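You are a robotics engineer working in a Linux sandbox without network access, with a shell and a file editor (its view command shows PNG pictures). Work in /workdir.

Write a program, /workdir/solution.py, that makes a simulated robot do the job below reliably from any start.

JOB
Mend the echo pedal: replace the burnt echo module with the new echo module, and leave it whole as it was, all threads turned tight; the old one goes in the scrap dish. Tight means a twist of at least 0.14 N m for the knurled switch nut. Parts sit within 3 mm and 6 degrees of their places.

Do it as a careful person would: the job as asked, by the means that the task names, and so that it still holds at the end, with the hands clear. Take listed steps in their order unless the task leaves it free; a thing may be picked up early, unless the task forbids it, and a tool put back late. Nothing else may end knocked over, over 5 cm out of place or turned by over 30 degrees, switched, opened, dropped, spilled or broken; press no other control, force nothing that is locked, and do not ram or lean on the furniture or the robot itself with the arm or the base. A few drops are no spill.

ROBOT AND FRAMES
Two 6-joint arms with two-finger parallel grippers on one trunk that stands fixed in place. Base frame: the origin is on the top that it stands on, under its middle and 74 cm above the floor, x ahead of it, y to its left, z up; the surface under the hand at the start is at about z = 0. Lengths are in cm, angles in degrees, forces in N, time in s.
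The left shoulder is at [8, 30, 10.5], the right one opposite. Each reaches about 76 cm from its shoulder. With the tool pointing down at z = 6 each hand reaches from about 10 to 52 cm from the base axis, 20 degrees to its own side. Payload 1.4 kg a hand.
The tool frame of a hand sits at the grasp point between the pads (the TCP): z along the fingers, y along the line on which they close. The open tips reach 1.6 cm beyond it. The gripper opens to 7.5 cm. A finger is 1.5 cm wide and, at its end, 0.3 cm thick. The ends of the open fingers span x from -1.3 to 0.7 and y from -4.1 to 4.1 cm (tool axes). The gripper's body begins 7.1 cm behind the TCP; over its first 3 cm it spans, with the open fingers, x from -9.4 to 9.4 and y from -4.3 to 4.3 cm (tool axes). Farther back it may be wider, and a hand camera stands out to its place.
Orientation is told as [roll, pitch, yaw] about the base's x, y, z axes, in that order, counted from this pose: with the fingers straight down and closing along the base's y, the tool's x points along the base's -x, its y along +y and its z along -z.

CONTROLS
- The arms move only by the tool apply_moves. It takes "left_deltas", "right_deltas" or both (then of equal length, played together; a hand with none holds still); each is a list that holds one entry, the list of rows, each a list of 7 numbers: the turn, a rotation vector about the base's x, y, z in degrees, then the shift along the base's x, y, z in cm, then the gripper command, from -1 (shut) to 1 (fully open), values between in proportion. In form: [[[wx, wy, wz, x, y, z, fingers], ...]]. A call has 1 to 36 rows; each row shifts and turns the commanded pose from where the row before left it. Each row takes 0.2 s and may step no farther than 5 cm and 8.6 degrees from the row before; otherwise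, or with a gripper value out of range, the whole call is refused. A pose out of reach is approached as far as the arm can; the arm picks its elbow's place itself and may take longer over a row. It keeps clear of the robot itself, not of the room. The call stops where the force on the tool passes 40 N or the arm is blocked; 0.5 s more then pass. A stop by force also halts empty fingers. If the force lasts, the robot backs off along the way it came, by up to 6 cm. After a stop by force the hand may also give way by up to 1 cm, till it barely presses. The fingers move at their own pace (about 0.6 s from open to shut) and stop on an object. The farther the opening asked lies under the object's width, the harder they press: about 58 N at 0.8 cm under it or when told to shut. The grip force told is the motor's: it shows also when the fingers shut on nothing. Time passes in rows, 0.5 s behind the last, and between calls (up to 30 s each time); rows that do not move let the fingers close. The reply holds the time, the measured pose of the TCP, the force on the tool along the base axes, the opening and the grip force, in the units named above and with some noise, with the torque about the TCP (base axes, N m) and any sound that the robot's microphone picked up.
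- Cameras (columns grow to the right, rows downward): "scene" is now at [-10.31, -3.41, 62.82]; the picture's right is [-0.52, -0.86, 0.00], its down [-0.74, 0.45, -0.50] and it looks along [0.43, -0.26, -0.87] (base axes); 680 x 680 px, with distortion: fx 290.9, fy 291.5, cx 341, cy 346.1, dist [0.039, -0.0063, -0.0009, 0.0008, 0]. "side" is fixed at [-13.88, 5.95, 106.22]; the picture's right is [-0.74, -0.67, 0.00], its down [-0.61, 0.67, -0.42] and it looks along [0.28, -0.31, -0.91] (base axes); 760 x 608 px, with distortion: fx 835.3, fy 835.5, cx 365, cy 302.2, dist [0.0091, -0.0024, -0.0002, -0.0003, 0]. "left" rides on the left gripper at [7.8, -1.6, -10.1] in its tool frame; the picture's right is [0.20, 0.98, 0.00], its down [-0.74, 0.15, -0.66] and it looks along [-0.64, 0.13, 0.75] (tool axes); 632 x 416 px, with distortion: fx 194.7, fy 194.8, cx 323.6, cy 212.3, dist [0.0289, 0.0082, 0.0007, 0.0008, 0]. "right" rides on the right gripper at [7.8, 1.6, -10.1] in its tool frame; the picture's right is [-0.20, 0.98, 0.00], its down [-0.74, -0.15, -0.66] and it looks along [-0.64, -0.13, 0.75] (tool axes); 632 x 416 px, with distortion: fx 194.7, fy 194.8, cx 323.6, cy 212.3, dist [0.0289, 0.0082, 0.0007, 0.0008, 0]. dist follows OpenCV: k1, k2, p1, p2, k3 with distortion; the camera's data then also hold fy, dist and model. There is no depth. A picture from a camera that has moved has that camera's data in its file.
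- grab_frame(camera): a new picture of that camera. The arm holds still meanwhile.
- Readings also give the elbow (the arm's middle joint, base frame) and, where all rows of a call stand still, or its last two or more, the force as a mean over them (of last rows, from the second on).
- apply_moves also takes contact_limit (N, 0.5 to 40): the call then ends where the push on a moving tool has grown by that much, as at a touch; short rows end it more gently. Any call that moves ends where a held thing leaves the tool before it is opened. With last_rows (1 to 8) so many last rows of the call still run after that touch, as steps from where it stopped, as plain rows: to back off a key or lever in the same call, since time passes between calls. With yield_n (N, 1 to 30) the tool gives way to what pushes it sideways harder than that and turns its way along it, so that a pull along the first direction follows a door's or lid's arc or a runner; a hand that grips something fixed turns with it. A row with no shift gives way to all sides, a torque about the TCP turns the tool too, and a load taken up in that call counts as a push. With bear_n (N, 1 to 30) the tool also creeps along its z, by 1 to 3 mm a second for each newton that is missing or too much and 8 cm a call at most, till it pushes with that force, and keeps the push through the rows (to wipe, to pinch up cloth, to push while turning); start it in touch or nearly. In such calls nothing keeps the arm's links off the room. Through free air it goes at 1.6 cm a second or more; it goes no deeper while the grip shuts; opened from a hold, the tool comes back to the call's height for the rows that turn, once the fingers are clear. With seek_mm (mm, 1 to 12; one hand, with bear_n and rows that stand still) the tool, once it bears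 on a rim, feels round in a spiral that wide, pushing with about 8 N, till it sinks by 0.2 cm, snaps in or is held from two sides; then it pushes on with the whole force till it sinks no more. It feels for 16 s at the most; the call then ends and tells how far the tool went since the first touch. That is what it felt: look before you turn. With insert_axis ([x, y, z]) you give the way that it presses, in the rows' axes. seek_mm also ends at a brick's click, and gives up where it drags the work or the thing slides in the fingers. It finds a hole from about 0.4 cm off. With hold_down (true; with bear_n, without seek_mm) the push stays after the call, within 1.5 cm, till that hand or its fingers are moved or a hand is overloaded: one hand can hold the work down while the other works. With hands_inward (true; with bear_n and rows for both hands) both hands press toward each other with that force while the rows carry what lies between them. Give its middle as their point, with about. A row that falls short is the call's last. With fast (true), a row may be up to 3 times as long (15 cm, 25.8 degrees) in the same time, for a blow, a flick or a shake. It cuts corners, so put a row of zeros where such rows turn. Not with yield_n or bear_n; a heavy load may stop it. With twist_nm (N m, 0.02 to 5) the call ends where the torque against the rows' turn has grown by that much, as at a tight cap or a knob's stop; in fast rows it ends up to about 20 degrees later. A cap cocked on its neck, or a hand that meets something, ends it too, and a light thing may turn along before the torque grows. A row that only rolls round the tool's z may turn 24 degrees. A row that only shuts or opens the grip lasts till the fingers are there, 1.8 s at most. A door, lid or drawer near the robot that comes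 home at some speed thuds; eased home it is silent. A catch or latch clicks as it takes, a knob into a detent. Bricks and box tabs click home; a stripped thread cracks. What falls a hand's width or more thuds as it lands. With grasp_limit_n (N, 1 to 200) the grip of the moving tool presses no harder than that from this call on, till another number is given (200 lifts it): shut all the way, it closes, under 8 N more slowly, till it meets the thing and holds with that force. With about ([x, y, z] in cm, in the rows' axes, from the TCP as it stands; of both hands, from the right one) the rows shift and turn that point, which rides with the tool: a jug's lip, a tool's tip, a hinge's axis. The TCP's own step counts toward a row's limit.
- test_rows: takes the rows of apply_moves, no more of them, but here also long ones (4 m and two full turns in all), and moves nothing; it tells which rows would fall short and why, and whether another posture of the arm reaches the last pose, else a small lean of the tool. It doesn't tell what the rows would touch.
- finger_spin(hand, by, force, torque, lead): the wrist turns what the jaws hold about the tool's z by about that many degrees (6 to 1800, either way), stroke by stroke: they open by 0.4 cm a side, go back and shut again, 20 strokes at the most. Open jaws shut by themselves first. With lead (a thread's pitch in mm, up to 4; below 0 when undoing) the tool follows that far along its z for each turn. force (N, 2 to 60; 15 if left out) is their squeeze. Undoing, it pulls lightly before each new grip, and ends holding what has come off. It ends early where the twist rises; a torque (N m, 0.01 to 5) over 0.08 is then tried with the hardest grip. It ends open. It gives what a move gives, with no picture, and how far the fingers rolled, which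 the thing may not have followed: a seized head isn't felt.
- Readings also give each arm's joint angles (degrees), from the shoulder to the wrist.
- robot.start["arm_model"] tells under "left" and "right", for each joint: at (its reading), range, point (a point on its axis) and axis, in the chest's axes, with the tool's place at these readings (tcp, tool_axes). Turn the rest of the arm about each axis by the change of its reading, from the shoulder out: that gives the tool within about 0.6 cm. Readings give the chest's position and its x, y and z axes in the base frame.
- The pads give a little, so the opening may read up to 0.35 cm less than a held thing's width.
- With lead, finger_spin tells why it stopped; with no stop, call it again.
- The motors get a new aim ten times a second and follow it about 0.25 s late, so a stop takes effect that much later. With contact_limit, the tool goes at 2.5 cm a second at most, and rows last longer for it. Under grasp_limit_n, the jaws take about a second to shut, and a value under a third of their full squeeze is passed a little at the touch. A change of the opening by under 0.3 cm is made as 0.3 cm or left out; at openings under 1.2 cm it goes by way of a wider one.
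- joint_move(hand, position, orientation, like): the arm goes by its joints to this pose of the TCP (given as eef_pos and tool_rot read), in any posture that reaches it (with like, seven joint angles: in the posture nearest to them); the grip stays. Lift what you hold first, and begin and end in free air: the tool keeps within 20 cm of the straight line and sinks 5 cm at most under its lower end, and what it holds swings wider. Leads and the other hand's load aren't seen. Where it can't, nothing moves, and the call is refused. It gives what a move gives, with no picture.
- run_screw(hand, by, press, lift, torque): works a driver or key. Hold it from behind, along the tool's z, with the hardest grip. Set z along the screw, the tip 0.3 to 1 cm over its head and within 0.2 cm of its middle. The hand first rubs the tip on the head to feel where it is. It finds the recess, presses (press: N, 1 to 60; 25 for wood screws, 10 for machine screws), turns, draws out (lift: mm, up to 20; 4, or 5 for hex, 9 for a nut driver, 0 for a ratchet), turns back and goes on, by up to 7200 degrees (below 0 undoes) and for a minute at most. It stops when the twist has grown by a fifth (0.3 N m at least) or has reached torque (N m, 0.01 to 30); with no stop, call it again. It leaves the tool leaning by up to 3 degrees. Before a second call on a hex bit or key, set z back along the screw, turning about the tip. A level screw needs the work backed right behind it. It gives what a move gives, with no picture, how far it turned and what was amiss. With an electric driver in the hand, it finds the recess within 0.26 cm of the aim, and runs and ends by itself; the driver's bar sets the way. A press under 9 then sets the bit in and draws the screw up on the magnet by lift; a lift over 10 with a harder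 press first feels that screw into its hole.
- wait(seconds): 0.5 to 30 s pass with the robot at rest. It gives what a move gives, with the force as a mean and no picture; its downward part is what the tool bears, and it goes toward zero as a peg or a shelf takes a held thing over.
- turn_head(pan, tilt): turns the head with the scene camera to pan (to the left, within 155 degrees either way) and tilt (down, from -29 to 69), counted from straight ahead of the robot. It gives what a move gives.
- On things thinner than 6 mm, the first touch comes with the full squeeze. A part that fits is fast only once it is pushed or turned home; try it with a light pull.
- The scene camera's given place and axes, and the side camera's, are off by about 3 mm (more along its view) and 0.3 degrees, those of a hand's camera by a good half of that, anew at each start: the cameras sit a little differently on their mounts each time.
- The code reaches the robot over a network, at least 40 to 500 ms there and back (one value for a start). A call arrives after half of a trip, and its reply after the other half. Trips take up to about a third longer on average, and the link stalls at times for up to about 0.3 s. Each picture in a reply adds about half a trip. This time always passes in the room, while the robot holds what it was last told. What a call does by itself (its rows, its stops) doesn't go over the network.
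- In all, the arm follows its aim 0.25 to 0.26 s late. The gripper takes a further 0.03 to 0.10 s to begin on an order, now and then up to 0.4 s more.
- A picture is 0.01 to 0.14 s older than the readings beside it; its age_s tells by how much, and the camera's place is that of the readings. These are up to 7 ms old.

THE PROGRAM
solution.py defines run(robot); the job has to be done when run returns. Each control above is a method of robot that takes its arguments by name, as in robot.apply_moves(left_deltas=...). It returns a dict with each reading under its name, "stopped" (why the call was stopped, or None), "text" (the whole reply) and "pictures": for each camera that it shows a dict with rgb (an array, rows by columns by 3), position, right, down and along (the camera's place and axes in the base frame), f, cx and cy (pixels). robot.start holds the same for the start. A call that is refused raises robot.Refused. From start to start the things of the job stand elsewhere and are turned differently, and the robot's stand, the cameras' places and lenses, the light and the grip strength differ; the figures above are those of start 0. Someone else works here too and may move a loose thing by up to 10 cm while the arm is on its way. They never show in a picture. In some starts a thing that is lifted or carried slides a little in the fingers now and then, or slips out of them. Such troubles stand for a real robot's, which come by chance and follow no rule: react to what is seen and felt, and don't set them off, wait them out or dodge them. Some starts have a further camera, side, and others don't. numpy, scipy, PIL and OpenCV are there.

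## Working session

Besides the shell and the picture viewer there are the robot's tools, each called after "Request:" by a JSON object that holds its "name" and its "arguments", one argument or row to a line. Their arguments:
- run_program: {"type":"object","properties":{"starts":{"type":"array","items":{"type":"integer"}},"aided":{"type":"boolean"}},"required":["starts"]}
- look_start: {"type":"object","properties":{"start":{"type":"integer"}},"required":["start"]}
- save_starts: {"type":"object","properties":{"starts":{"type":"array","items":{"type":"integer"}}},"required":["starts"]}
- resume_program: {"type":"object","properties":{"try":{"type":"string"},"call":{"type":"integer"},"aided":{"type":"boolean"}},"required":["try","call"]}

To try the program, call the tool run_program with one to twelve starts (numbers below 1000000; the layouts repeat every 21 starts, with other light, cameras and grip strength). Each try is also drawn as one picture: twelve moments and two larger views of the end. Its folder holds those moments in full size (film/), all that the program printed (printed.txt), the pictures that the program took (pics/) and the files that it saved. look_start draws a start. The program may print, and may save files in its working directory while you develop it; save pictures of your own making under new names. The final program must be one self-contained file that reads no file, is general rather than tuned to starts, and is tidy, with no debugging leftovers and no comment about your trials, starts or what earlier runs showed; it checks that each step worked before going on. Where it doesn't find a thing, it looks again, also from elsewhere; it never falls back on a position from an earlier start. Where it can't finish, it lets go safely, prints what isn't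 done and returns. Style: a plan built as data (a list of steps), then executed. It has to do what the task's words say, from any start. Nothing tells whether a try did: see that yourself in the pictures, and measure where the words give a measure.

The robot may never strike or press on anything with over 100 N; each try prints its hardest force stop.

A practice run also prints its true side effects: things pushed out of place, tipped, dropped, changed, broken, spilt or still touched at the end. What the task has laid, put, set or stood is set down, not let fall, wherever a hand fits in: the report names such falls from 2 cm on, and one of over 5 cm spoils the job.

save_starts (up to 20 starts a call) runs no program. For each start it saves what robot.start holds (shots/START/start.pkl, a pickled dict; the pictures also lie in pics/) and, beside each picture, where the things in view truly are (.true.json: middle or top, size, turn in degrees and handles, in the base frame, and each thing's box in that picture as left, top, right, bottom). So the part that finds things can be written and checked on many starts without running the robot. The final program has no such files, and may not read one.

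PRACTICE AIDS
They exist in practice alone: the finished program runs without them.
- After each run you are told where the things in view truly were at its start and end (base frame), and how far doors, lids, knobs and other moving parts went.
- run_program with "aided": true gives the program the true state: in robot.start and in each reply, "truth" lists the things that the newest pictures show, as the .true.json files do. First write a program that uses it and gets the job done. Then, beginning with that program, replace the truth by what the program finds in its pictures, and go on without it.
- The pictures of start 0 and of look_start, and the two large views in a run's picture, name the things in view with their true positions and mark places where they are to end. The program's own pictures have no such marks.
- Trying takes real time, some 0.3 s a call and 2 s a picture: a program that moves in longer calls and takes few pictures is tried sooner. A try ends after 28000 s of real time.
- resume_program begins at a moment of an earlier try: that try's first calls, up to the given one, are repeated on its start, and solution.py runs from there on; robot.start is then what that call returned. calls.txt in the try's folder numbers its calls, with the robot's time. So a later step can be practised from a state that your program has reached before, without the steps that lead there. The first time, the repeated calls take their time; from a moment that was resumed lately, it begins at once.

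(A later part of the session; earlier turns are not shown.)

```bash
cd /workdir; cat src/c_vis.py src/d_things.py
```

```text
from b_arm import *

# ---------------------------------------------------------------- shapes and their edges in a picture


class View:
    """One picture with its camera; told is the camera's pose as the robot gives it."""

    def __init__(self, picture):
        self.rgb = np.asarray(picture["rgb"])
        axes = np.column_stack([picture[k] for k in ("right", "down", "along")])
        self.told = pose(picture["position"], Rotation.from_matrix(axes).as_matrix())
        self.focal = np.array([picture["f"], picture.get("fy", picture["f"])], float)
        self.centre = np.array([picture["cx"], picture["cy"]], float)
        self.dist = np.asarray(picture.get("dist", np.zeros(5)), float)
        self.size = np.array(self.rgb.shape[1::-1])
        self.image = np.sqrt(self.rgb.astype(np.float32) / 255 + 0.04)
        self.kept = {}

    def project(self, points):
        """Pixels of points given in the camera's axes."""
        z = np.maximum(points[..., 2], 0.05)
        x, y = points[..., 0] / z, points[..., 1] / z
        k1, k2, p1, p2, k3 = self.dist
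        r2 = np.minimum(x * x + y * y, 5.0)
        scale = 1 + r2 * (k1 + r2 * (k2 + r2 * k3))
        u = x * scale + 2 * p1 * x * y + p2 * (r2 + 2 * x * x)
        v = y * scale + p1 * (r2 + 2 * y * y) + 2 * p2 * x * y
        return np.stack([u, v], -1) * self.focal + self.centre

    def inside(self, pixels, margin=2):
        return np.all((pixels >= margin) & (pixels <= self.size - 1 - margin), axis=-1)

    def smooth(self, blur):
        if blur not in self.kept:
            self.kept[blur] = cv2.GaussianBlur(self.image, (0, 0), blur)
        return self.kept[blur]

    def slopes(self, blur):
        """The colour gradient's structure tensor (xx, xy, yy) at each pixel."""
        if -blur not in self.kept:
            dy, dx = np.gradient(self.smooth(blur), axis=(0, 1))
            self.kept[-blur] = np.stack([(dx * dx).sum(2), (dx * dy).sum(2), (dy * dy).sum(2)], -1)
        return self.kept[-blur]

    def tints(self, pixels):
        """Red and blue against green, and brightness, all as logarithms."""
        red, green, blue = np.moveaxis(np.log(sample(pixels, self.smooth(0.6)) ** 2 - 0.016), -1, 0)
        return stack(red - green, blue - green, green)


def sample(pixels, image):
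    grid = np.ascontiguousarray(pixels, np.float32)
    return cv2.remap(image, grid, None, cv2.INTER_LINEAR, borderMode=cv2.BORDER_REPLICATE)


def rounded(length, width, radius=0.0, at=(0.0, 0.0)):
    """Outline of a rectangle with round corners, counter-clockwise."""
    points = []
    for k, corner in enumerate([(1, 1), (-1, 1), (-1, -1), (1, -1)]):
        angles = np.radians(90 * k + np.linspace(0, 90, 4 if radius else 1))
        middle = np.array(corner) * [length / 2 - radius, width / 2 - radius]
        points += list(middle + radius * np.c_[np.cos(angles), np.sin(angles)])
    return np.array(points) + at


def circle(radius, at=(0.0, 0.0)):
    angles = np.linspace(0, 2 * np.pi, 32 if radius > 0.5 else 16, endpoint=False)
    return radius * np.c_[np.cos(angles), np.sin(angles)] + at


def stitches(starts, ends, pitch):
    """Evenly spread points on line segments, with their directions and the segment of each."""
    lengths = norm(ends - starts, 1)
    counts = np.maximum(np.round(lengths / pitch), 1).astype(int)
    owner = np.repeat(np.arange(len(starts)), counts)
    share = (np.concatenate([np.arange(c) for c in counts]) + 0.5) / counts[owner]
    return starts[owner] + share[:, None] * (ends - starts)[owner], unit(ends - starts)[owner], owner


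class Solid:
    """A convex body that hides what lies behind it."""

    def __init__(self, corners):
        self.corners = np.asarray(corners, float)
        self.planes = np.unique(ConvexHull(self.corners).equations.round(6), axis=0)

    def hides(self, eye, points, grow=0.0):
        normals, offsets = self.planes[:, :3], self.planes[:, 3] - grow
        start = normals @ eye + offsets
        slope = (points - eye) @ normals.T
        cut = -start / np.where(np.abs(slope) < 1e-9, 1e-9, slope)
        enter = np.where(slope < 0, cut, 0.0).max(1)
        return enter < np.minimum(np.where(slope >= 0, cut, 1.0).min(1), 1.0)


class Balls:
    """Spheres that hide what lies behind them."""

    def __init__(self, beads):
        self.beads = beads

    def hides(self, eye, points, grow=0.0):
        centres, length = self.beads[:, :3] - eye, norm(points - eye, 1)[:, None]
        along = unit(points - eye) @ centres.T
        aside = dot(centres, centres) - along ** 2 + (along - np.clip(along, 0, length)) ** 2
        return (aside < (self.beads[:, 3] + grow) ** 2).any(1)


class Prism(Solid):
    """An upright convex prism; weights tell the trust in its top, foot and side edges."""

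    def __init__(self, outline, foot, top, weights=(1.0, 0.5, 1.0), pitch=0.18):
        self.rings = [stack(*outline.T, top), stack(*outline.T, foot)]
        super().__init__(np.vstack(self.rings))
        self.weights = weights
        self.rims = [stitches(ring, np.roll(ring, -1, 0), pitch) for ring in self.rings]
        self.ribs = stitches(self.rings[1], self.rings[0], pitch)
        self.outward = np.cross(np.roll(self.rings[1], -1, 0) - self.rings[1], UP)

    def edges(self, eye):
        front = dot(eye - self.rings[1], self.outward) > 0
        above, below = eye[2] > self.rings[0][0, 2], eye[2] < self.rings[1][0, 2]
        shown = (front | above, front | below, front != np.roll(front, 1))
        for (points, ways, owner), seen, weight in zip([*self.rims, self.ribs], shown, self.weights):
            yield points[seen[owner]], ways[seen[owner]], weight

    def block(self):
        middle, half = self.corners.mean(0), np.ptp(self.corners, axis=0) / 2
        slack = half[0] + half[1] - (self.corners - middle)[:, :2].sum(1).max()
        return Block(pose(middle), half, slack / (2 - np.sqrt(2)))


class Block(Solid):
    """A box with round upright edges, as an obstacle."""

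    def __init__(self, frame, half, radius=0.0):
        super().__init__(carry(frame, stack(*np.meshgrid(*[[-1, 1]] * 3)).reshape(-1, 3) * half))
        self.back, self.core, self.radius = inv(frame), np.array(half) - [radius, radius, 0], radius

    def distance(self, points):
        x, y, z = (np.abs(carry(self.back, points)) - self.core).T
        aside = np.hypot(np.maximum(x, 0), np.maximum(y, 0)) + np.minimum(np.maximum(x, y), 0) - self.radius
        return np.hypot(np.maximum(aside, 0), np.maximum(z, 0)) + np.minimum(np.maximum(aside, z), 0)


class Mark:
    """A line through points: a printed outline, the rim of a hole or a silhouette."""

    def __init__(self, points, weight=1.0, pitch=0.18):
        points = np.asarray(points, float)
        self.points, self.ways, _ = stitches(points[:-1], points[1:], pitch)
        self.weight = weight

    def edges(self, eye):
        yield self.points, self.ways, self.weight


def loop(outline, z, weight=1.0):
    return Mark(stack(*np.vstack([outline, outline[:1]]).T, z), weight)


def unhidden(points, blockers):
    """Which points (camera axes) no blocker (solid, its frame in the camera's axes, margin) hides."""
    seen = points[:, 2] > 1.0
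    for solid, place, grow in blockers:
        back = inv(place)
        seen[seen] = ~solid.hides(back[:3, 3], carry(back, points[seen]), grow)
    return seen


def visible_edges(shape, frame, blockers=()):
    """Points, directions and weights of the edges that a camera sees of a shape at frame (camera axes)."""
    eye = inv(frame)[:3, 3]
    found = [(p, d, np.full(len(p), w)) for piece in shape for p, d, w in piece.edges(eye) if w]
    points, ways, weights = (np.concatenate(column) for column in zip(*found))
    own = [(piece, frame, -0.01) for piece in shape if isinstance(piece, Solid)]
    seen = unhidden(carry(frame, points + 0.05 * unit(eye - points)), own + list(blockers))
    return points[seen], ways[seen], weights[seen]


def normals_in(view, points, ways):
    pixels = view.project(points)
    return pixels, unit(view.project(points + 0.01 * ways) - pixels)[..., ::-1] * [1, -1]


def edge_scores(view, edges, frames, blur=1.0):
    """How well the edges lie on the picture's own, from 0 to 1, at each of the frames."""
    points, ways, weights = edges
    scores = []
    for batch in np.array_split(frames, 1 + len(frames) * max(len(points), 20) // 300000):
        pixels, across = normals_in(view, carry(batch, points), ways @ batch[:, :3, :3].transpose(0, 2, 1))
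        xx, xy, yy = np.moveaxis(sample(pixels, view.slopes(blur)), -1, 0)
        mine = np.maximum(xx * across[..., 0] ** 2 + 2 * xy * across[..., 0] * across[..., 1]
                          + yy * across[..., 1] ** 2, 0)
        strength = np.maximum(np.sqrt(mine) - np.sqrt(np.maximum(xx + yy - mine, 0)), 0) * np.hypot(blur, 1)
        scores.append((strength / (strength + 0.03) * view.inside(pixels)) @ weights / weights.sum())
    return np.concatenate(scores)


def edge_offsets(view, pixels, across, reach):
    """Distance (px) to the nearest clear edge along each normal, and how clear it is."""
    steps = np.arange(-reach - 1, reach + 1.01, 0.5)
    profile = sample(pixels[:, None] + across[:, None] * steps[:, None], view.smooth(0.6))
    slope, steps = norm(profile[:, 2:] - profile[:, :-2], 2), steps[1:-1]
    peak = (slope[:, 1:-1] >= slope[:, :-2]) & (slope[:, 1:-1] >= slope[:, 2:])
    liking = np.sqrt(slope) * np.exp(-0.5 * (steps / (0.55 * reach)) ** 2)
    best, rows = np.argmax(liking[:, 1:-1] * peak, 1) + 1, np.arange(len(pixels))
    a, b, c = (slope[rows, best + k] for k in (-1, 0, 1))
    offsets = steps[best] + 0.5 * np.clip(0.5 * (a - c) / np.minimum(a - 2 * b + c, -1e-6), -1, 1)
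    return offsets, np.clip((b - 0.015) / 0.04, 0, 1) * peak.any(1)


class Fit:
    """A shape's frame in a camera's axes; match is the share of its edges found, seen their number."""

    def __init__(self, frame, match=0.0, seen=0.0, information=np.zeros((6, 6))):
        self.frame, self.match, self.seen, self.information = frame, match, seen, information


def fit_edges(view, shape, frame, spread, blockers=(), reaches=(4, 3, 2, 2, 2), expected=None):
    """Draws a shape onto a picture's edges. spread: covariance of a step from expected, in its own axes."""
    expected = frame if expected is None else expected
    firmness = np.linalg.inv(spread)
    probes = nudge(np.eye(4), 1e-3 * np.eye(6))
    for reach in reaches:
        points, ways, weights = visible_edges(shape, frame, blockers)
        pixels, across = normals_in(view, carry(frame, points), ways @ frame[:3, :3].T)
        keep = view.inside(pixels, 4)
        if keep.sum() < 8:
            return Fit(frame)
        points, weights, pixels, across = points[keep], weights[keep], pixels[keep], across[keep]
        offsets, clear = edge_offsets(view, pixels, across, reach)
        moves = dot(view.project(carry(frame @ probes, points)) - pixels, across).T / 1e-3
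        drift, step = own_gap(frame, expected), np.zeros(6)
        for scale in reach * np.array([1.0, 0.6, 0.4, 0.3, 0.3, 0.3]):
            trust = weights * clear / (1 + ((offsets - moves @ step) / scale) ** 2) ** 2 * (2.0 / reach) ** 2
            information = moves.T @ (moves * trust[:, None])
            step = np.linalg.solve(information + firmness, moves.T @ (trust * offsets) - firmness @ drift)
        frame = frame @ nudge(np.eye(4), step)
    found = (np.abs(offsets - moves @ step) < 0.7) * (clear > 0.2)
    return Fit(frame, float(found @ weights / weights.sum()), float(weights.sum()), information)


def search(view, shape, frame, shift, swing, spread, blockers=(), tries=3):
    """Looks for a shape within shift (cm, in x and y) and swing (degrees) of frame; gives the best fit."""
    edges = visible_edges(shape, frame, blockers)
    if len(edges[0]) < 8:
        return Fit(frame)
    edges = [column[::1 + len(column) // 160] for column in edges]
    size, pixel = norm(edges[0][:, :2], 1).max(), norm(frame[:3, 3]) / view.focal[0]
    shift = np.broadcast_to(shift, 2)
    pitch = max(1.5 * pixel, np.sqrt(shift.prod()) / 16)
    xs, ys = (np.arange(-np.ceil(s / pitch), np.ceil(s / pitch) + 0.5) * pitch for s in shift)
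    count = int(np.radians(swing) * size / pitch / 1.5 + 0.5)
    yaws = np.arange(-count, count + 1) * swing / max(count, 1)
    x, y, yaw = (column.ravel() for column in np.meshgrid(xs, ys, yaws))
    frames = frame @ flat(x, y, 0, yaw)
    blur = float(np.clip(np.round(0.7 * pitch / pixel), 1, 4))
    scores, fits = edge_scores(view, edges, frames, blur), []
    for _ in range(tries):
        best = int(np.argmax(scores))
        fits.append(fit_edges(view, shape, frames[best], spread, blockers, (2 + 2 * blur, 2 + blur, 3, 2, 2, 2)))
        apart = norm(stack(x - x[best], y - y[best], np.radians(yaw - yaw[best]) * size), 1)
        scores = np.where(apart < 3 * pitch, -1, scores)
    return max(fits, key=lambda fit: fit.match * np.sqrt(fit.seen))


def finger_lines(width):
    """The fingers' outline as their own camera sees it, in the tool's axes."""
    outer = [(0.7, 0.27, 1.5), (0.7, 0.735, -1.1), (0.71, 2.18, -4.6)]
    inner = [(0.55, 0, 1.6), (-0.46, 0, 1.6), (-2.33, 0.04, -0.6), (-4.52, 0.2, -3.0)]
    return [Mark((np.array(line) + [0, width / 2, 0]) * [1, sign, 1], pitch=0.12)
            for sign in (1, -1) for line in (outer, inner)]


def gripper(width):
    """The fingers and the gripper's body as solids, in the tool's axes."""
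    tip = [(0.7, 0, 1.6), (-0.46, 0, 1.6), (0.7, 0.27, 1.6), (-0.46, 0.27, 1.6)]
    waist = [(0.7, 0, -1.1), (0.7, 0.74, -1.1), (-2.8, 0, -1.1), (-2.8, 0.5, -1.1)]
    root = [(0.7, 0, -5.6), (0.7, 2.6, -5.6), (-6.9, 0, -5.6), (-6.9, 1.0, -5.6)]
    fingers = [Solid((np.array(part) + [0, width / 2, 0]) * [1, sign, 1])
               for sign in (1, -1) for part in (tip + waist, waist + root)]
    return fingers + [Prism(rounded(10.2, max(width + 5.2, 8.6), at=(-4.4, 0)), -20, -5.6, pitch=9)]
from c_vis import *

# ---------------------------------------------------------------- the things of the job

KNOB_X, SOCKET_X, SWITCH_X = (-6.21, -3.01, 0.2), 3.1, 6.3
BOARD_Z, COVER_Z, DISH_FLOOR = 1.2, 3.7, 0.4
WOOD = np.array([0.16, -0.36])


def posts():
    """The shafts and the switch's neck, which stand out of the cover."""
    return ([Prism(circle(0.29, (x, 0)), 3.54, 4.71, (0.4, 0, 0.2)) for x in KNOB_X]
            + [Prism(circle(0.57, (SWITCH_X, 0)), 3.46, 4.48, (0.2, 0, 0.3)),
               Prism(circle(0.44, (SWITCH_X, 0)), 4.48, 5.28, (0.4, 0, 0.3))])


def board():
    """The base plate with its circuit board."""
    pieces = [Prism(rounded(15.8, 5.55), 0, 0.72, (0.4, 0, 0), 0.25),
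              Prism(rounded(15.04, 4.81), 0.72, BOARD_Z, (0.7, 0, 0), 0.25),
              Prism(rounded(1.72, 1.72, at=(SWITCH_X, 0)), BOARD_Z, 3.46, (0.7, 1, 1)),
              Prism(rounded(2.68, 3.85, at=(SOCKET_X, 0)), BOARD_Z, 1.74, (0.4, 0.7, 0))]
    for x in KNOB_X:
        pieces += [Prism(circle(0.77, (x, 0)), BOARD_Z, 3.54, (1, 0, 0)),
                   Prism(circle(0.31, (x + 1.21, 1.65)), BOARD_Z, 2.21, (0.3, 0, 0.5))]
        pieces += [Mark([(x + side, -2.1, 1.43), (x + side, -1.3, 1.43)]) for side in (-0.71, 0.71)]
    return pieces


def cover_shape(x, z):
    holes = [loop(circle(0.385, (x + at, 0)), z + 3.1, 0.5) for at in KNOB_X]
    holes.append(loop(circle(0.653, (x + SWITCH_X, 0)), z + 3.1, 0.5))
    return [Prism(rounded(16, 5.81, 0.45, (x, 0)), z, z + 3.1, (1, 0 if z else 0.7, 0.7), 0.25)] + holes


def knob_shape(x, z):
    return [Prism(circle(0.84, (x, 0)), z, z + 1.5)]


def pointer_yaw(view, frame):
    """By how much a knob's dark pointer is turned from the y axis of its frame (camera axes); 0 if unseen."""
    yaws = np.arange(-180.0, 180.0)
    lines = stack(*np.meshgrid([-0.18, 0, 0.18], np.linspace(0.3, 0.66, 7), indexing="ij"), 1.5).reshape(-1, 3)
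    light = view.tints(view.project(carry(frame @ flat(yaw=yaws), lines)))[..., 2].reshape(len(yaws), 3, -1)
    dark = np.median(light[:, [0, 2]].min(1) - light[:, 1], 1)
    best = yaws[np.argmax(dark)]
    weights = np.maximum(dark - dark.max() / 2, 0) * (np.abs(wrap(yaws - best)) < 20)
    log("pointer", dark.max(), best, np.average(wrap(yaws - best), weights=weights + 1e-9))  # dev
    return best + np.average(wrap(yaws - best), weights=weights) if dark.max() > 0.2 else 0.0


def nut_shape(x, z):
    return [Prism(circle(1.04, (x, 0)), z, z + 0.9, (0.6, 0.3, 0.3)), loop(circle(0.62, (x, 0)), z + 0.9, 0.6)]


def module_shape(x, z):
    return [Prism(rounded(2.2, 3.4, at=(x, 0)), z, z + 1.8, (1, 0.3, 0.7))]


def dish_shape(x, z):
    return [Prism(rounded(11, 9, at=(x, 0)), z, z + 1.4, (1, 0.7, 1), 0.3)]


def leaflet_shape(x, z):
    corners = [(-21, -9.65, 0), (21, -9.65, 0), (21, 5.5, 26.5), (-21, 5.5, 26.5), (-21, -9.65, 0)]
    return [Mark(np.array(corners) + [x, 0, z], pitch=0.5)]


def blocks_of(shape):
    return [piece.block() for piece in shape if isinstance(piece, Prism)]


class Thing:
    """Something on the table. Its frame has its origin under its middle; tint is its colour against the
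    table's, with the leeway for it; it looks the same after a turn by period."""

    def __init__(self, name, build, size, tint=None, period=180):
        self.name, self.shape, self.size = name, build(0, 0), np.array(size, float)
        self.tint, self.period = tint, period
        self.blocks = blocks_of(self.shape)
        self.frame, self.seated, self.hand = None, False, None


class Dish(Thing):
    def __init__(self, name, tint):
        super().__init__(name, dish_shape, (11, 9, 1.4), tint)
        walls = [rounded(11, 0.4, at=(0, 4.3 * side)) for side in (1, -1)]
        walls += [rounded(0.4, 9, at=(5.3 * side, 0)) for side in (1, -1)]
        self.blocks = blocks_of([Prism(wall, 0, 1.4) for wall in walls] + [Prism(rounded(11, 9), 0, DISH_FLOOR)])


class Leaflet(Thing):
    def __init__(self):
        super().__init__("leaflet", leaflet_shape, (42, 19.3, 26.5))
        self.blocks = [Block(pose((0, -0.9, 12.25), turn((-29.8, 0, 0))), (21.0, 2.0, 15.3))]


class Part(Thing):
    """A part of the pedal. It is seated, held (its frame is then in the tool's axes) or lies loose.
    seat: its x and z in the pedal; clear: the lift that takes it off its seat; pinch: the height of the
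    fingertips over its foot; spans: its widths for the evenly spaced turns of the hand that take it."""

    def __init__(self, name, build, size, tint, period, seat, clear, pinch, spans):
        super().__init__(name, build, size, tint, period)
        self.build, self.seat = build, flat(seat[0], 0, seat[1])
        self.clear, self.entry, self.pinch, self.spans = clear, min(clear, 1.85), pinch, np.array(spans)
        self.seated, self.lift = True, 0.0
        x, y = (np.linspace(-1, 1, 1 + int(np.ceil(s / 1.6))) * (s / 2 - 0.4) for s in self.size[:2])
        self.beads = stack(*np.meshgrid(x, y, [0.4, self.size[2] - 0.4]), 0.4).reshape(-1, 4)


class Pedal(Thing):
    """The base with the parts that are seated on it."""

    def __init__(self, parts):
        super().__init__("pedal", cover_shape, (16, 5.8, COVER_Z), parts["cover"].tint, 360)
        self.parts, self.posts, self.board = parts, posts(), board()
        self.assemble()

    def assemble(self):
        shut = self.parts["cover"].seated
        self.shape = self.posts + (self.board[:1] if shut else self.board)
        self.blocks = blocks_of(self.shape)
        self.shape = self.posts if shut else self.shape
        for part in self.parts.values():
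            if part.seated and not (shut and part.seat[2, 3] == BOARD_Z):
                self.shape = self.shape + part.build(part.seat[0, 3], part.seat[2, 3] + part.lift)


def make_parts():
    parts = [Part(f"knob {k + 1}", knob_shape, (1.7, 1.7, 1.55), (-0.18, 0.21, 0.13), 360, (x, 3.8), 0.95, 0.3,
                  [1.7] * 360) for k, x in enumerate(KNOB_X)]
    parts.append(Part("nut", nut_shape, (2.15, 2.15, 0.9), (-0.16, 0.33, 0.2), 0, (SWITCH_X, COVER_Z), 1.6, 0.22,
                      [2.15] * 360))
    parts.append(Part("cover", cover_shape, (16, 5.8, 3.1), (-0.73, 0.35, 0.38), 360, (0, 0.6), 4.7, 1.3,
                      [5.8] * 2))
    for name, tint in (("burnt module", (0.15, 0.1, 0.16)), ("new module", (0.35, -0.15, 0.3))):
        parts.append(Part(name, module_shape, (2.2, 3.4, 1.8), tint, 180, (SOCKET_X, BOARD_Z), 0.6, 0.75,
                          [3.4, 2.2] * 2))
    parts[-1].seated = False
    return {part.name: part for part in parts}
```

```bash
cd /workdir; cat src/e_rig.py
```

```text
from d_things import *

# ---------------------------------------------------------------- the robot and what is known of its errors

PLAY = 0.3
PEDAL, PART, STATES = slice(26, 29), slice(29, 35), 35
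FLOOR_SPREAD = spread_of(0.02, 0.02, 0.02, 0.12, 0.12, 0.12)


class Belief:
    """A Kalman estimate: for each arm six steady joint errors, six from play and the tool's length,
    then the pedal's x, y and yaw, then a step of the part that is being handled, in its own axes."""

    def __init__(self):
        self.mean = np.zeros(STATES)
        self.cov = spread_of(*([1.8] * 6 + [PLAY] * 6 + [0.25]) * 2, *[1.0] * 9)
        self.mean[[12, 25]] = -0.25

    def drift(self, slots, travel):
        """Joints that travel lose their play's state, and their steady errors wander a little."""
        keep = np.ones(STATES)
        keep[slots[6:12]] = np.exp(-travel / 6)
        self.mean *= keep
        self.cov *= np.outer(keep, keep)
        self.cov[slots[:12], slots[:12]] += np.r_[0.0008 * travel, PLAY ** 2 * (1 - keep[slots[6:12]] ** 2)]

    def recast(self, slots, slopes, spread):
        """Lets the errors of some entries follow from all by slopes, with a spread of their own on top."""
        change = np.eye(STATES)
        change[slots] = slopes
        self.cov = change @ self.cov @ change.T
        self.cov[slots, slots] += spread

    def learn(self, slopes, spread, step, information):
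        cross = self.cov @ slopes.T
        self.mean += cross @ np.linalg.solve(spread, step)
        self.cov -= cross @ information @ np.linalg.solve(np.eye(6) + spread @ information, cross.T)
        self.cov = (self.cov + self.cov.T) / 2


class Hand:
    """read: the tool's pose by the motors; command: where they aim; tool: where it is thought to be."""

    def __init__(self, rig, side, first_slot, start):
        self.rig, self.side, self.slots = rig, side, np.arange(first_slot, first_slot + 13)
        chest = pose(start["chest position"], np.array(start["chest axes"], float).T)
        self.link = Linkage(start["arm_model"][side], chest)
        self.read, self.part, self.duty = None, None, None
        self.note(start)
        self.command, self.opening = self.read, self.width
        self.told_mount = inv(self.read) @ View(start["pictures"][side]).told
        self.mount, self.mounts = self.told_mount, []

    def note(self, reply):
        angles = Rotation.from_euler("xyz", reply[self.side + "_tool_rot"], degrees=True)
        self.arrive(pose(reply[self.side + "_eef_pos"], angles.as_matrix() @ DOWN))
        self.width = reply[self.side + "_width"]
        self.force = np.array(reply.get(self.side + "_mean force", reply[self.side + "_force"]))
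        self.moment = np.array(reply[self.side + "_moment"])

    def arrive(self, read):
        if self.read is not None:
            travel = np.abs(self.link.posture(read)["q"] - self.link.posture(self.read)["q"])
            self.rig.belief.drift(self.slots, np.maximum(travel - 0.1, 0))
        self.read = read

    def true(self, read):
        errors = self.rig.belief.mean[self.slots]
        return self.link.bend(read, errors[:6] + errors[6:12]) @ pose((0, 0, errors[12]))

    def aim(self, tool):
        errors = self.rig.belief.mean[self.slots]
        return self.link.bend(tool @ pose((0, 0, -errors[12])), -errors[:6] - errors[6:12])

    @property
    def tool(self):
        return self.true(self.read)

    def slopes(self, frame):
        """How a frame that rides on the tool steps, in its own axes, with each entry of the belief."""
        tool, out = self.tool, np.zeros((6, STATES))
        jacobian = self.link.jacobian(tool)
        steps = np.column_stack([jacobian, jacobian, np.r_[tool[:3, 2], 0, 0, 0]])
        steps[:3] += np.cross(np.radians(steps[3:].T), frame[:3, 3] - tool[:3, 3]).T
        out[:, self.slots] = np.kron(np.eye(2), frame[:3, :3].T) @ steps
        return out

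    def beads(self, tools=None, width=None):
        """The arm and what it holds as spheres."""
        tools = self.tool if tools is None else tools
        beads = self.link.beads(tools, self.width if width is None else width)
        return np.concatenate([beads, placed(tools @ self.part.frame, self.part.beads)], -2) if self.part else beads

    def fit_mount(self, view):
        """Finds the camera's place on the hand from the outline of the empty, open fingers."""
        if self.part is None and self.opening > 2.4 and self.width > self.opening - 0.2 and len(self.mounts) < 7:
            fit = fit_edges(view, finger_lines(self.width), inv(self.mount), spread_of(0.3, 0.3, 0.3, 0.1, 0.1, 0.1),
                            reaches=(8, 6, 4, 3, 2, 2), expected=inv(self.told_mount))
            log("mount", self.side, fit.match, gap(inv(fit.frame), self.told_mount))  # dev
            if fit.match > 0.75:
                self.mounts.append(gap(inv(fit.frame), self.told_mount))
                self.mount = nudge(self.told_mount, np.median(self.mounts, 0))

    def follow(self, aims, **limits):
        """Leads the command through poses, one row each; gives the reason of a stop, if any."""
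        for first in range(0, len(aims), 36):
            rows = []
            for aim in aims[first:first + 36]:
                step, self.command = gap(aim, self.command), aim
                rows.append([*map(float, step[[3, 4, 5, 0, 1, 2]]), float(min(self.opening / 3.75 - 1, 1))])
            reply = self.rig.call("apply_moves", **{self.side + "_deltas": [rows]}, **limits)
            if reply["stopped"] or "out of reach" in reply["text"]:
                self.command = self.read
                if not limits:
                    raise Trouble(f"the {self.side} hand was stopped: {reply['stopped'] or 'out of reach'}")
                return reply["stopped"] or "out of reach"
        return None

    def glide(self, goals, pace=2.5):
        """Moves through free air along straight lines to true poses, at pace cm a row."""
        corners = np.array([self.link.coordinates(tool) for tool in [self.true(self.command), *goals]])
        points = []
        for a, b in zip(corners, corners[1:]):
            count = int(np.ceil(max(norm(b[:3] - a[:3]) / pace, (norm(b[3:5] - a[3:5]) + abs(b[5] - a[5])) / 7.5)))
            points += list(np.linspace(a, b, count + 1)[1:])
        if points:
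            self.follow(self.aim(tool_at(points)))
        self.command = self.read

    def settle(self, goal, tolerance=0.05, rounds=4):
        """Works off what is left between the tool and a goal in free air."""
        for _ in range(rounds):
            step = gap(self.aim(goal), self.read)
            if norm(step[:3]) < tolerance and norm(step[3:]) < 14 * tolerance + 0.2:
                break
            self.shift(0.85 * step, int(max(norm(step[:3]) / 1.0, norm(step[3:]) / 5)) + 1)
            self.command = self.read
        log("settled", self.side, gap(goal, self.tool))  # dev

    def shift(self, step, rows=1, **limits):
        """Steps the command on, wherever the tool is; for moves in touch with something."""
        step = np.r_[step, np.zeros(6 - len(step))]
        return self.follow(nudge(self.command, np.outer(np.arange(1, rows + 1) / rows, step)), **limits)

    def ease(self):
        """Brings the command back to the tool, so that it no longer presses."""
        for _ in range(3):
            lead = gap(self.read, self.command)
            if norm(lead[:3]) > 0.3 or norm(lead[3:]) > 2:
                angles = self.link.posture(self.command)["q"] - self.link.posture(self.read)["q"]
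                shares = np.linspace(1, 0, int(max(norm(lead[:3]) / 1.0, norm(lead[3:]) / 3)) + 2)[1:]
                self.follow([self.link.bend(self.read, share * angles) for share in shares])
        self.command = self.read

    def press(self, force):
        """Leads the command on so that the tool, which is in touch, pushes down with a force."""
        self.follow([self.link.lead_for(self.read, -f * UP) for f in [*np.arange(3, force, 2.5), force, force, force]])

    def touch_down(self, depth):
        """Goes down by about depth until something bears the tool; tells whether anything did."""
        self.shift((0, 0, -depth - 0.3), 2 + int(depth / 0.2))
        for _ in range(5):
            log("touch", self.side, gap(self.read, self.command), self.force)  # dev
            if self.read[2, 3] - self.command[2, 3] > 0.4:
                return True
            self.shift((0, 0, -0.3), 2)
        return False

    def rise(self, height):
        self.ease()
        self.shift((0, 0, height), 1 + int(height / 0.6))
        self.command = self.read

    def grip(self, opening, **limits):
        self.opening = opening
        self.follow([self.command], **limits)


class Rig:
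    def __init__(self, robot):
        self.robot, self.belief = robot, Belief()
        self.hands = [Hand(self, side, 13 * k, robot.start) for k, side in enumerate(("left", "right"))]
        self.heard = ""

    def other(self, hand):
        return self.hands[hand is self.hands[0]]

    def call(self, control, **arguments):
        try:
            reply = getattr(self.robot, control)(**arguments)
        except self.robot.Refused as refusal:
            raise Trouble(f"{control} was refused: {refusal}") from refusal
        if "left_eef_pos" in reply:
            for hand in self.hands:
                hand.note(reply)
        self.heard += "".join(line for line in reply["text"].splitlines() if line.startswith("heard"))
        return reply
```

```bash
cd /workdir; cat src/f_bench.py
```

```text
from e_rig import *

# ---------------------------------------------------------------- the bench: looking, finding and free room

CELL, GRID_CORNER = 0.25, np.array([1.0, -62.0])
GRID = stack(*np.meshgrid(np.arange(180), np.arange(496), indexing="ij")) * CELL + GRID_CORNER
CLUTTER_HEIGHT = 5.0
LOOSE_SPREAD = spread_of(0.5, 0.5, 0.02, 0.3, 0.3, 8.0)
GRIP_SPREAD = spread_of(0.1, 0.03, 0.03, 0.5, 1.0, 1.0)
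PEDAL_LEEWAY = ((0.02, 0.02, 0.1), (0.3, 0.3, 2.0), (1.5, 1.5, 8.0))
LOOSE_LEEWAY = ((0.02, 0.02, 0, 0, 0, 0.5), (1.0, 1.0, 0, 0, 0, 10.0))
HELD_LEEWAY = ((0.03, 0.03, 0.02, 0.3, 0.3, 0.3), (0.25, 0.25, 0.25, 5.0, 5.0, 3.0))
FIXED_CAMERA_SPREAD = spread_of(1.0, 1.0, 0.5, 0.5, 0.5, 6.0)


def cells(points):
    index = np.round((points[..., :2] - GRID_CORNER) / CELL).astype(int)
    return tuple(np.moveaxis(np.clip(index, 0, np.array(GRID.shape[:2]) - 1), -1, 0))


def distances(mask):
    """For each cell, the distance (cm) to the nearest one of the mask."""
    return np.minimum(cv2.distanceTransform((~mask).astype(np.uint8), cv2.DIST_L2, 5), 400) * CELL


class Sight:
    """A picture, with the arms as they stood in it."""

    def __init__(self, rig, name, picture=None):
        self.view = View(picture or rig.call("grab_frame", camera=name)["pictures"][name])
        self.hand = next((hand for hand in rig.hands if hand.side == name), None)
        self.arms = Balls(np.vstack([hand.link.beads(hand.tool, hand.width) for hand in rig.hands if hand is not self.hand]))
        if self.hand:
            self.hand.arrive(self.view.told @ inv(self.hand.told_mount))
            self.hand.fit_mount(self.view)
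            self.fingers = [(solid, inv(self.hand.mount), 0.12) for solid in gripper(self.hand.width)]

    @property
    def camera(self):
        return self.hand.tool @ self.hand.mount if self.hand else self.view.told


class Bench:
    def __init__(self, rig):
        self.rig, self.belief, self.parts = rig, rig.belief, make_parts()
        self.pedal, self.leaflet = Pedal(self.parts), Leaflet()
        self.spares, self.scrap = Dish("spares dish", (-0.37, 0.55, 0.22)), Dish("scrap dish", (0.37, 0.29, 0.2))
        self.fixtures = blocks_of([Prism(circle(5.5), 0, 4), Prism(circle(3.6), 0, 14)]
                                  + [Prism(circle(4.2, hand.link.base[:2]), 0, 8) for hand in rig.hands])
        self.attended = None
        self.chart([])

    # what stands where

    def frame_of(self, thing):
        if thing is self.pedal:
            return None if thing.frame is None else flat(*np.insert(self.belief.mean[PEDAL], 2, 0))
        if thing.hand:
            return thing.hand.tool @ thing.frame
        return raised(self.frame_of(self.pedal) @ thing.seat, thing.lift) if thing.seated else thing.frame

    def obstacles(self, without=()):
        """The frame and the blocks of each thing that stands on the table."""
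        things = [self.leaflet, self.spares, self.scrap, self.pedal]
        things += [part for part in self.parts.values() if not part.hand and (self.pedal.frame is not None)]
        known = [(self.frame_of(thing), thing.blocks) for thing in things if thing not in without]
        return [(np.eye(4), self.fixtures)] + [entry for entry in known if entry[0] is not None]

    def room(self, beads, without=()):
        """Each sphere's distance, up to 4 cm, from the table and all that is on it."""
        points, radii = beads[..., :3].reshape(-1, 3), beads[..., 3].ravel()
        over_clutter = np.hypot(self.from_clutter[cells(points)], np.maximum(points[:, 2] - CLUTTER_HEIGHT, 0))
        room = np.minimum(np.minimum(points[:, 2], over_clutter) - radii, 4.0)
        for frame, blocks in self.obstacles(without):
            local, corners = carry(inv(frame), points), np.vstack([block.corners for block in blocks])
            outside = np.maximum(corners.min(0) - local, local - corners.max(0)).max(1)
            near = np.flatnonzero(outside - radii < room)
            for block in blocks if len(near) else ():
                room[near] = np.minimum(room[near], block.distance(local[near]) - radii[near])
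        return room.reshape(beads.shape[:-1])

    def support(self, frame):
        """The height of what a part at this place stands on."""
        dishes = [dish for dish in (self.spares, self.scrap) if dish.frame is not None]
        within = any(np.all(np.abs(carry(inv(dish.frame), frame[:3, 3])[:2]) < dish.size[:2] / 2) for dish in dishes)
        return DISH_FLOOR if within else 0.0

    # looking

    def blockers(self, sight, thing=None, grow=0.0):
        """What may hide a thing in a sight."""
        back, own = inv(sight.camera), [thing]
        own += [part for part in self.parts.values() if part.seated and thing is self.pedal]
        found = [(sight.arms, back, 0.3 + grow)]
        found += [(block, back @ frame, grow) for frame, blocks in self.obstacles(own) for block in blocks]
        for held in [part for part in self.parts.values() if part.hand and part is not thing]:
            found += [(block, back @ self.frame_of(held), 0.1) for block in held.blocks]
        return found + (sight.fingers if sight.hand else [])

    def survey_map(self, sight, height, thing=None, grow=0.0):
        """The table's cells as a sight shows them at a height: tints against the wood's, and which are seen."""
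        points = carry(inv(sight.camera), stack(*np.moveaxis(GRID, -1, 0), height))
        pixels = sight.view.project(points)
        coarse = points[::2, ::2]
        seen = unhidden(coarse.reshape(-1, 3), self.blockers(sight, thing, grow)).reshape(coarse.shape[:2])
        seen = seen.repeat(2, 0).repeat(2, 1) & sight.view.inside(pixels) & (points[..., 2] > 0.4 * norm(points, -1))
        tints = sight.view.tints(pixels)[..., :2]
        wood = seen & (norm(tints - WOOD, -1) < 0.25) & (GRID[..., 0] < 30)
        return tints - (np.median(tints[wood], 0) if wood.sum() > 200 else WOOD), seen

    def chart(self, sights):
        """Maps what fixed cameras show of bare table and of other people's things."""
        self.wood, known = np.zeros((2,) + GRID.shape[:2], bool)
        for sight in sights:
            tints, seen = self.survey_map(sight, 0.0, grow=0.8)
            self.wood |= seen & (norm(cv2.GaussianBlur(tints, (0, 0), 1.0), -1) < 0.13)
            known |= seen
        clutter = cv2.morphologyEx((known & ~self.wood).astype(np.uint8), cv2.MORPH_OPEN, np.ones((7, 7), np.uint8))
        self.from_clutter = distances(clutter.astype(bool) & (GRID[..., 0] > 12))

    def spot(self, sight, thing):
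        """Looks all over a sight for a thing, by its colour and then by its edges; tells if it was found."""
        tints, seen = self.survey_map(sight, 0.8 * thing.size[2], thing)
        mask = (seen & (norm(tints - thing.tint[:2], -1) < thing.tint[2])).astype(np.uint8)
        count, labels = cv2.connectedComponents(cv2.morphologyEx(mask, cv2.MORPH_CLOSE, np.ones((3, 3), np.uint8)))
        shares = np.bincount(labels.ravel(), minlength=count)[1:] * CELL ** 2 / thing.size[:2].prod()
        back, blockers, fits = inv(sight.camera), self.blockers(sight, thing), []
        spread = FIXED_CAMERA_SPREAD + (spread_of(0, 0, 0.5, 2, 2, 0) if sight.hand else 0)
        for label in [k + 1 for k in np.argsort(np.abs(np.log(shares)))[:4] if 0.3 < shares[k] < 3.5]:
            (x, y), (length, width), yaw = cv2.minAreaRect(GRID[labels == label].astype(np.float32))
            step = 90 if np.ptp(thing.size[:2]) < 3 else 180
            yaw += 90 * (width > length)
            for yaw in np.arange(yaw, yaw + thing.period, step) if np.ptp(thing.size[:2]) else [yaw]:
                frame = flat(x, y, self.support(flat(x, y)) if isinstance(thing, Part) else 0, yaw)
                fits.append(search(sight.view, thing.shape, back @ frame, 0.7 + 0.12 * thing.size[0],
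                                   20 * bool(np.ptp(thing.size[:2])), spread, blockers, 2))
        top = stack(*np.meshgrid(*[np.linspace(-0.4, 0.4, 7)] * 2), 0).reshape(-1, 3) * thing.size
        fits = [fit for fit in fits if fit.match > 0.65 and self.in_view(fit, thing) > 0.55
                and mask[cells(carry(sight.camera @ fit.frame, top))].mean() > 0.3]
        log("spot", thing.name, [(f.match, f.seen, (sight.camera @ f.frame)[:3, 3]) for f in fits])  # dev
        if fits:
            self.put(thing, sight.camera @ max(fits, key=lambda fit: fit.match * fit.seen).frame)
        return bool(fits)

    def spot_leaflet(self, sight):
        self.leaflet.frame = None
        back, blockers = inv(sight.camera), self.blockers(sight, self.leaflet)
        fits = [search(sight.view, self.leaflet.shape, back @ flat(42, y, 0, -90), (6, 8), 20,
                       FIXED_CAMERA_SPREAD, blockers) for y in range(-40, 41, 10)]
        fit = max(fits, key=lambda fit: fit.match * np.sqrt(fit.seen))
        log("leaflet", fit.match, fit.seen, (sight.camera @ fit.frame)[:3, 3])  # dev
        if fit.match > 0.55:
            self.put(self.leaflet, sight.camera @ fit.frame)
        return fit.match > 0.55

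    @staticmethod
    def in_view(fit, thing):
        return fit.seen / max(visible_edges(thing.shape, fit.frame)[2].sum(), 1)

    def put(self, thing, frame):
        thing.frame = flat(*frame[:2, 3], self.support(frame) if isinstance(thing, Part) else 0, yaw_of(frame))
        if thing is self.pedal:
            self.belief.mean[PEDAL] = *frame[:2, 3], yaw_of(frame)
            self.belief.recast(PEDAL, 0, spread_of(0.6, 0.6, 2.0))

    def slopes_of(self, thing):
        """How a thing's frame steps, in its own axes, with each entry of the belief."""
        frame, slopes = self.frame_of(thing), np.zeros((6, STATES))
        if thing is self.pedal or thing.seated:
            slopes[:2, PEDAL] = np.c_[frame[:2, :2].T, [0, 0 if thing is self.pedal else np.radians(thing.seat[0, 3])]]
            slopes[5, PEDAL] = 0, 0, 1
            return slopes
        slopes[:, PART] = np.eye(6)
        return slopes + thing.hand.slopes(frame) if thing.hand else slopes

    def attend(self, part, spread):
        """Makes a loose part the one whose place the belief holds."""
        self.attended = part
        self.belief.recast(PART, 0, spread)

    def measure(self, sight, thing):
        """Fits the pedal or the attended part near where it is expected in a hand's picture, and learns from
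        that where it and the hands are; tells whether it was found."""
        frame = self.frame_of(thing)
        slopes = self.slopes_of(thing) - sight.hand.slopes(frame)
        spread = slopes @ self.belief.cov @ slopes.T + FLOOR_SPREAD
        start = expected = inv(sight.camera) @ frame
        sigma, blockers = np.sqrt(np.diag(spread)), self.blockers(sight, thing)
        if sigma[:2].max() > 0.2:
            swing = 2.5 * sigma[5] * bool(np.ptp(thing.size[:2]))
            start = search(sight.view, thing.shape, expected, 2.5 * sigma[:2].max(), swing, spread, blockers).frame
        fit = fit_edges(sight.view, thing.shape, start, spread, blockers, (5, 4, 3, 2, 2, 2), expected)
        step = own_gap(fit.frame, expected)
        surprise = step @ np.linalg.solve(spread, step)
        log("measure", sight.hand.side, thing.name, fit.match, int(fit.seen), surprise, step, sigma)  # dev
        trace(sight, thing, fit, blockers)  # dev
        if fit.match < 0.6 or fit.seen < 5 * thing.size[0] or surprise > 45:
            return False
        self.belief.learn(slopes, spread, step, fit.information / 3)
        if self.attended:
            self.attended.frame = self.attended.frame @ nudge(np.eye(4), self.belief.mean[PART])
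        self.belief.mean[PART] = 0
        return True

    def see(self, sight, thing):
        """Tells whether a thing was seen; it is sought ever farther from where it was."""
        slots = PEDAL if thing is self.pedal else PART
        before = self.belief.cov.copy()
        for sigmas in PEDAL_LEEWAY if thing is self.pedal else HELD_LEEWAY if thing.hand else LOOSE_LEEWAY:
            self.belief.cov[slots, slots] += spread_of(*sigmas)
            if self.measure(sight, thing):
                if thing.name.startswith("knob"):
                    thing.frame = thing.frame @ flat(yaw=pointer_yaw(sight.view, inv(sight.camera) @ self.frame_of(thing)))
                return True
        self.belief.cov = before
        return False

    # changes

    def attach(self, part, hand, grasp):
        """Notes that the fingers have shut on a part, which centres it and lays it along the pads."""
        frame = self.frame_of(part)
        axes = np.kron(np.eye(2), turn((0, 0, yaw_of(grasp) - 180)))
        kept = axes @ np.diag([1, 0, 1, 0, 1, len(part.spans) > 4]) @ axes.T
        self.belief.recast(PART, kept @ (self.slopes_of(part) - hand.slopes(frame)), axes @ GRIP_SPREAD @ axes.T)
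        part.frame = inv(grasp) @ nudge(np.eye(4), kept @ own_gap(inv(hand.tool) @ frame, inv(grasp)))
        part.hand, hand.part, self.attended = hand, part, part
        self.reseat(part, False)

    def detach(self, part, seated=False):
        self.put(part, self.frame_of(part))
        part.hand.part, part.hand, self.attended = None, None, None
        self.reseat(part, seated)

    def reseat(self, part, seated, lift=0.0):
        part.seated, part.lift = seated, lift
        self.pedal.assemble()
```

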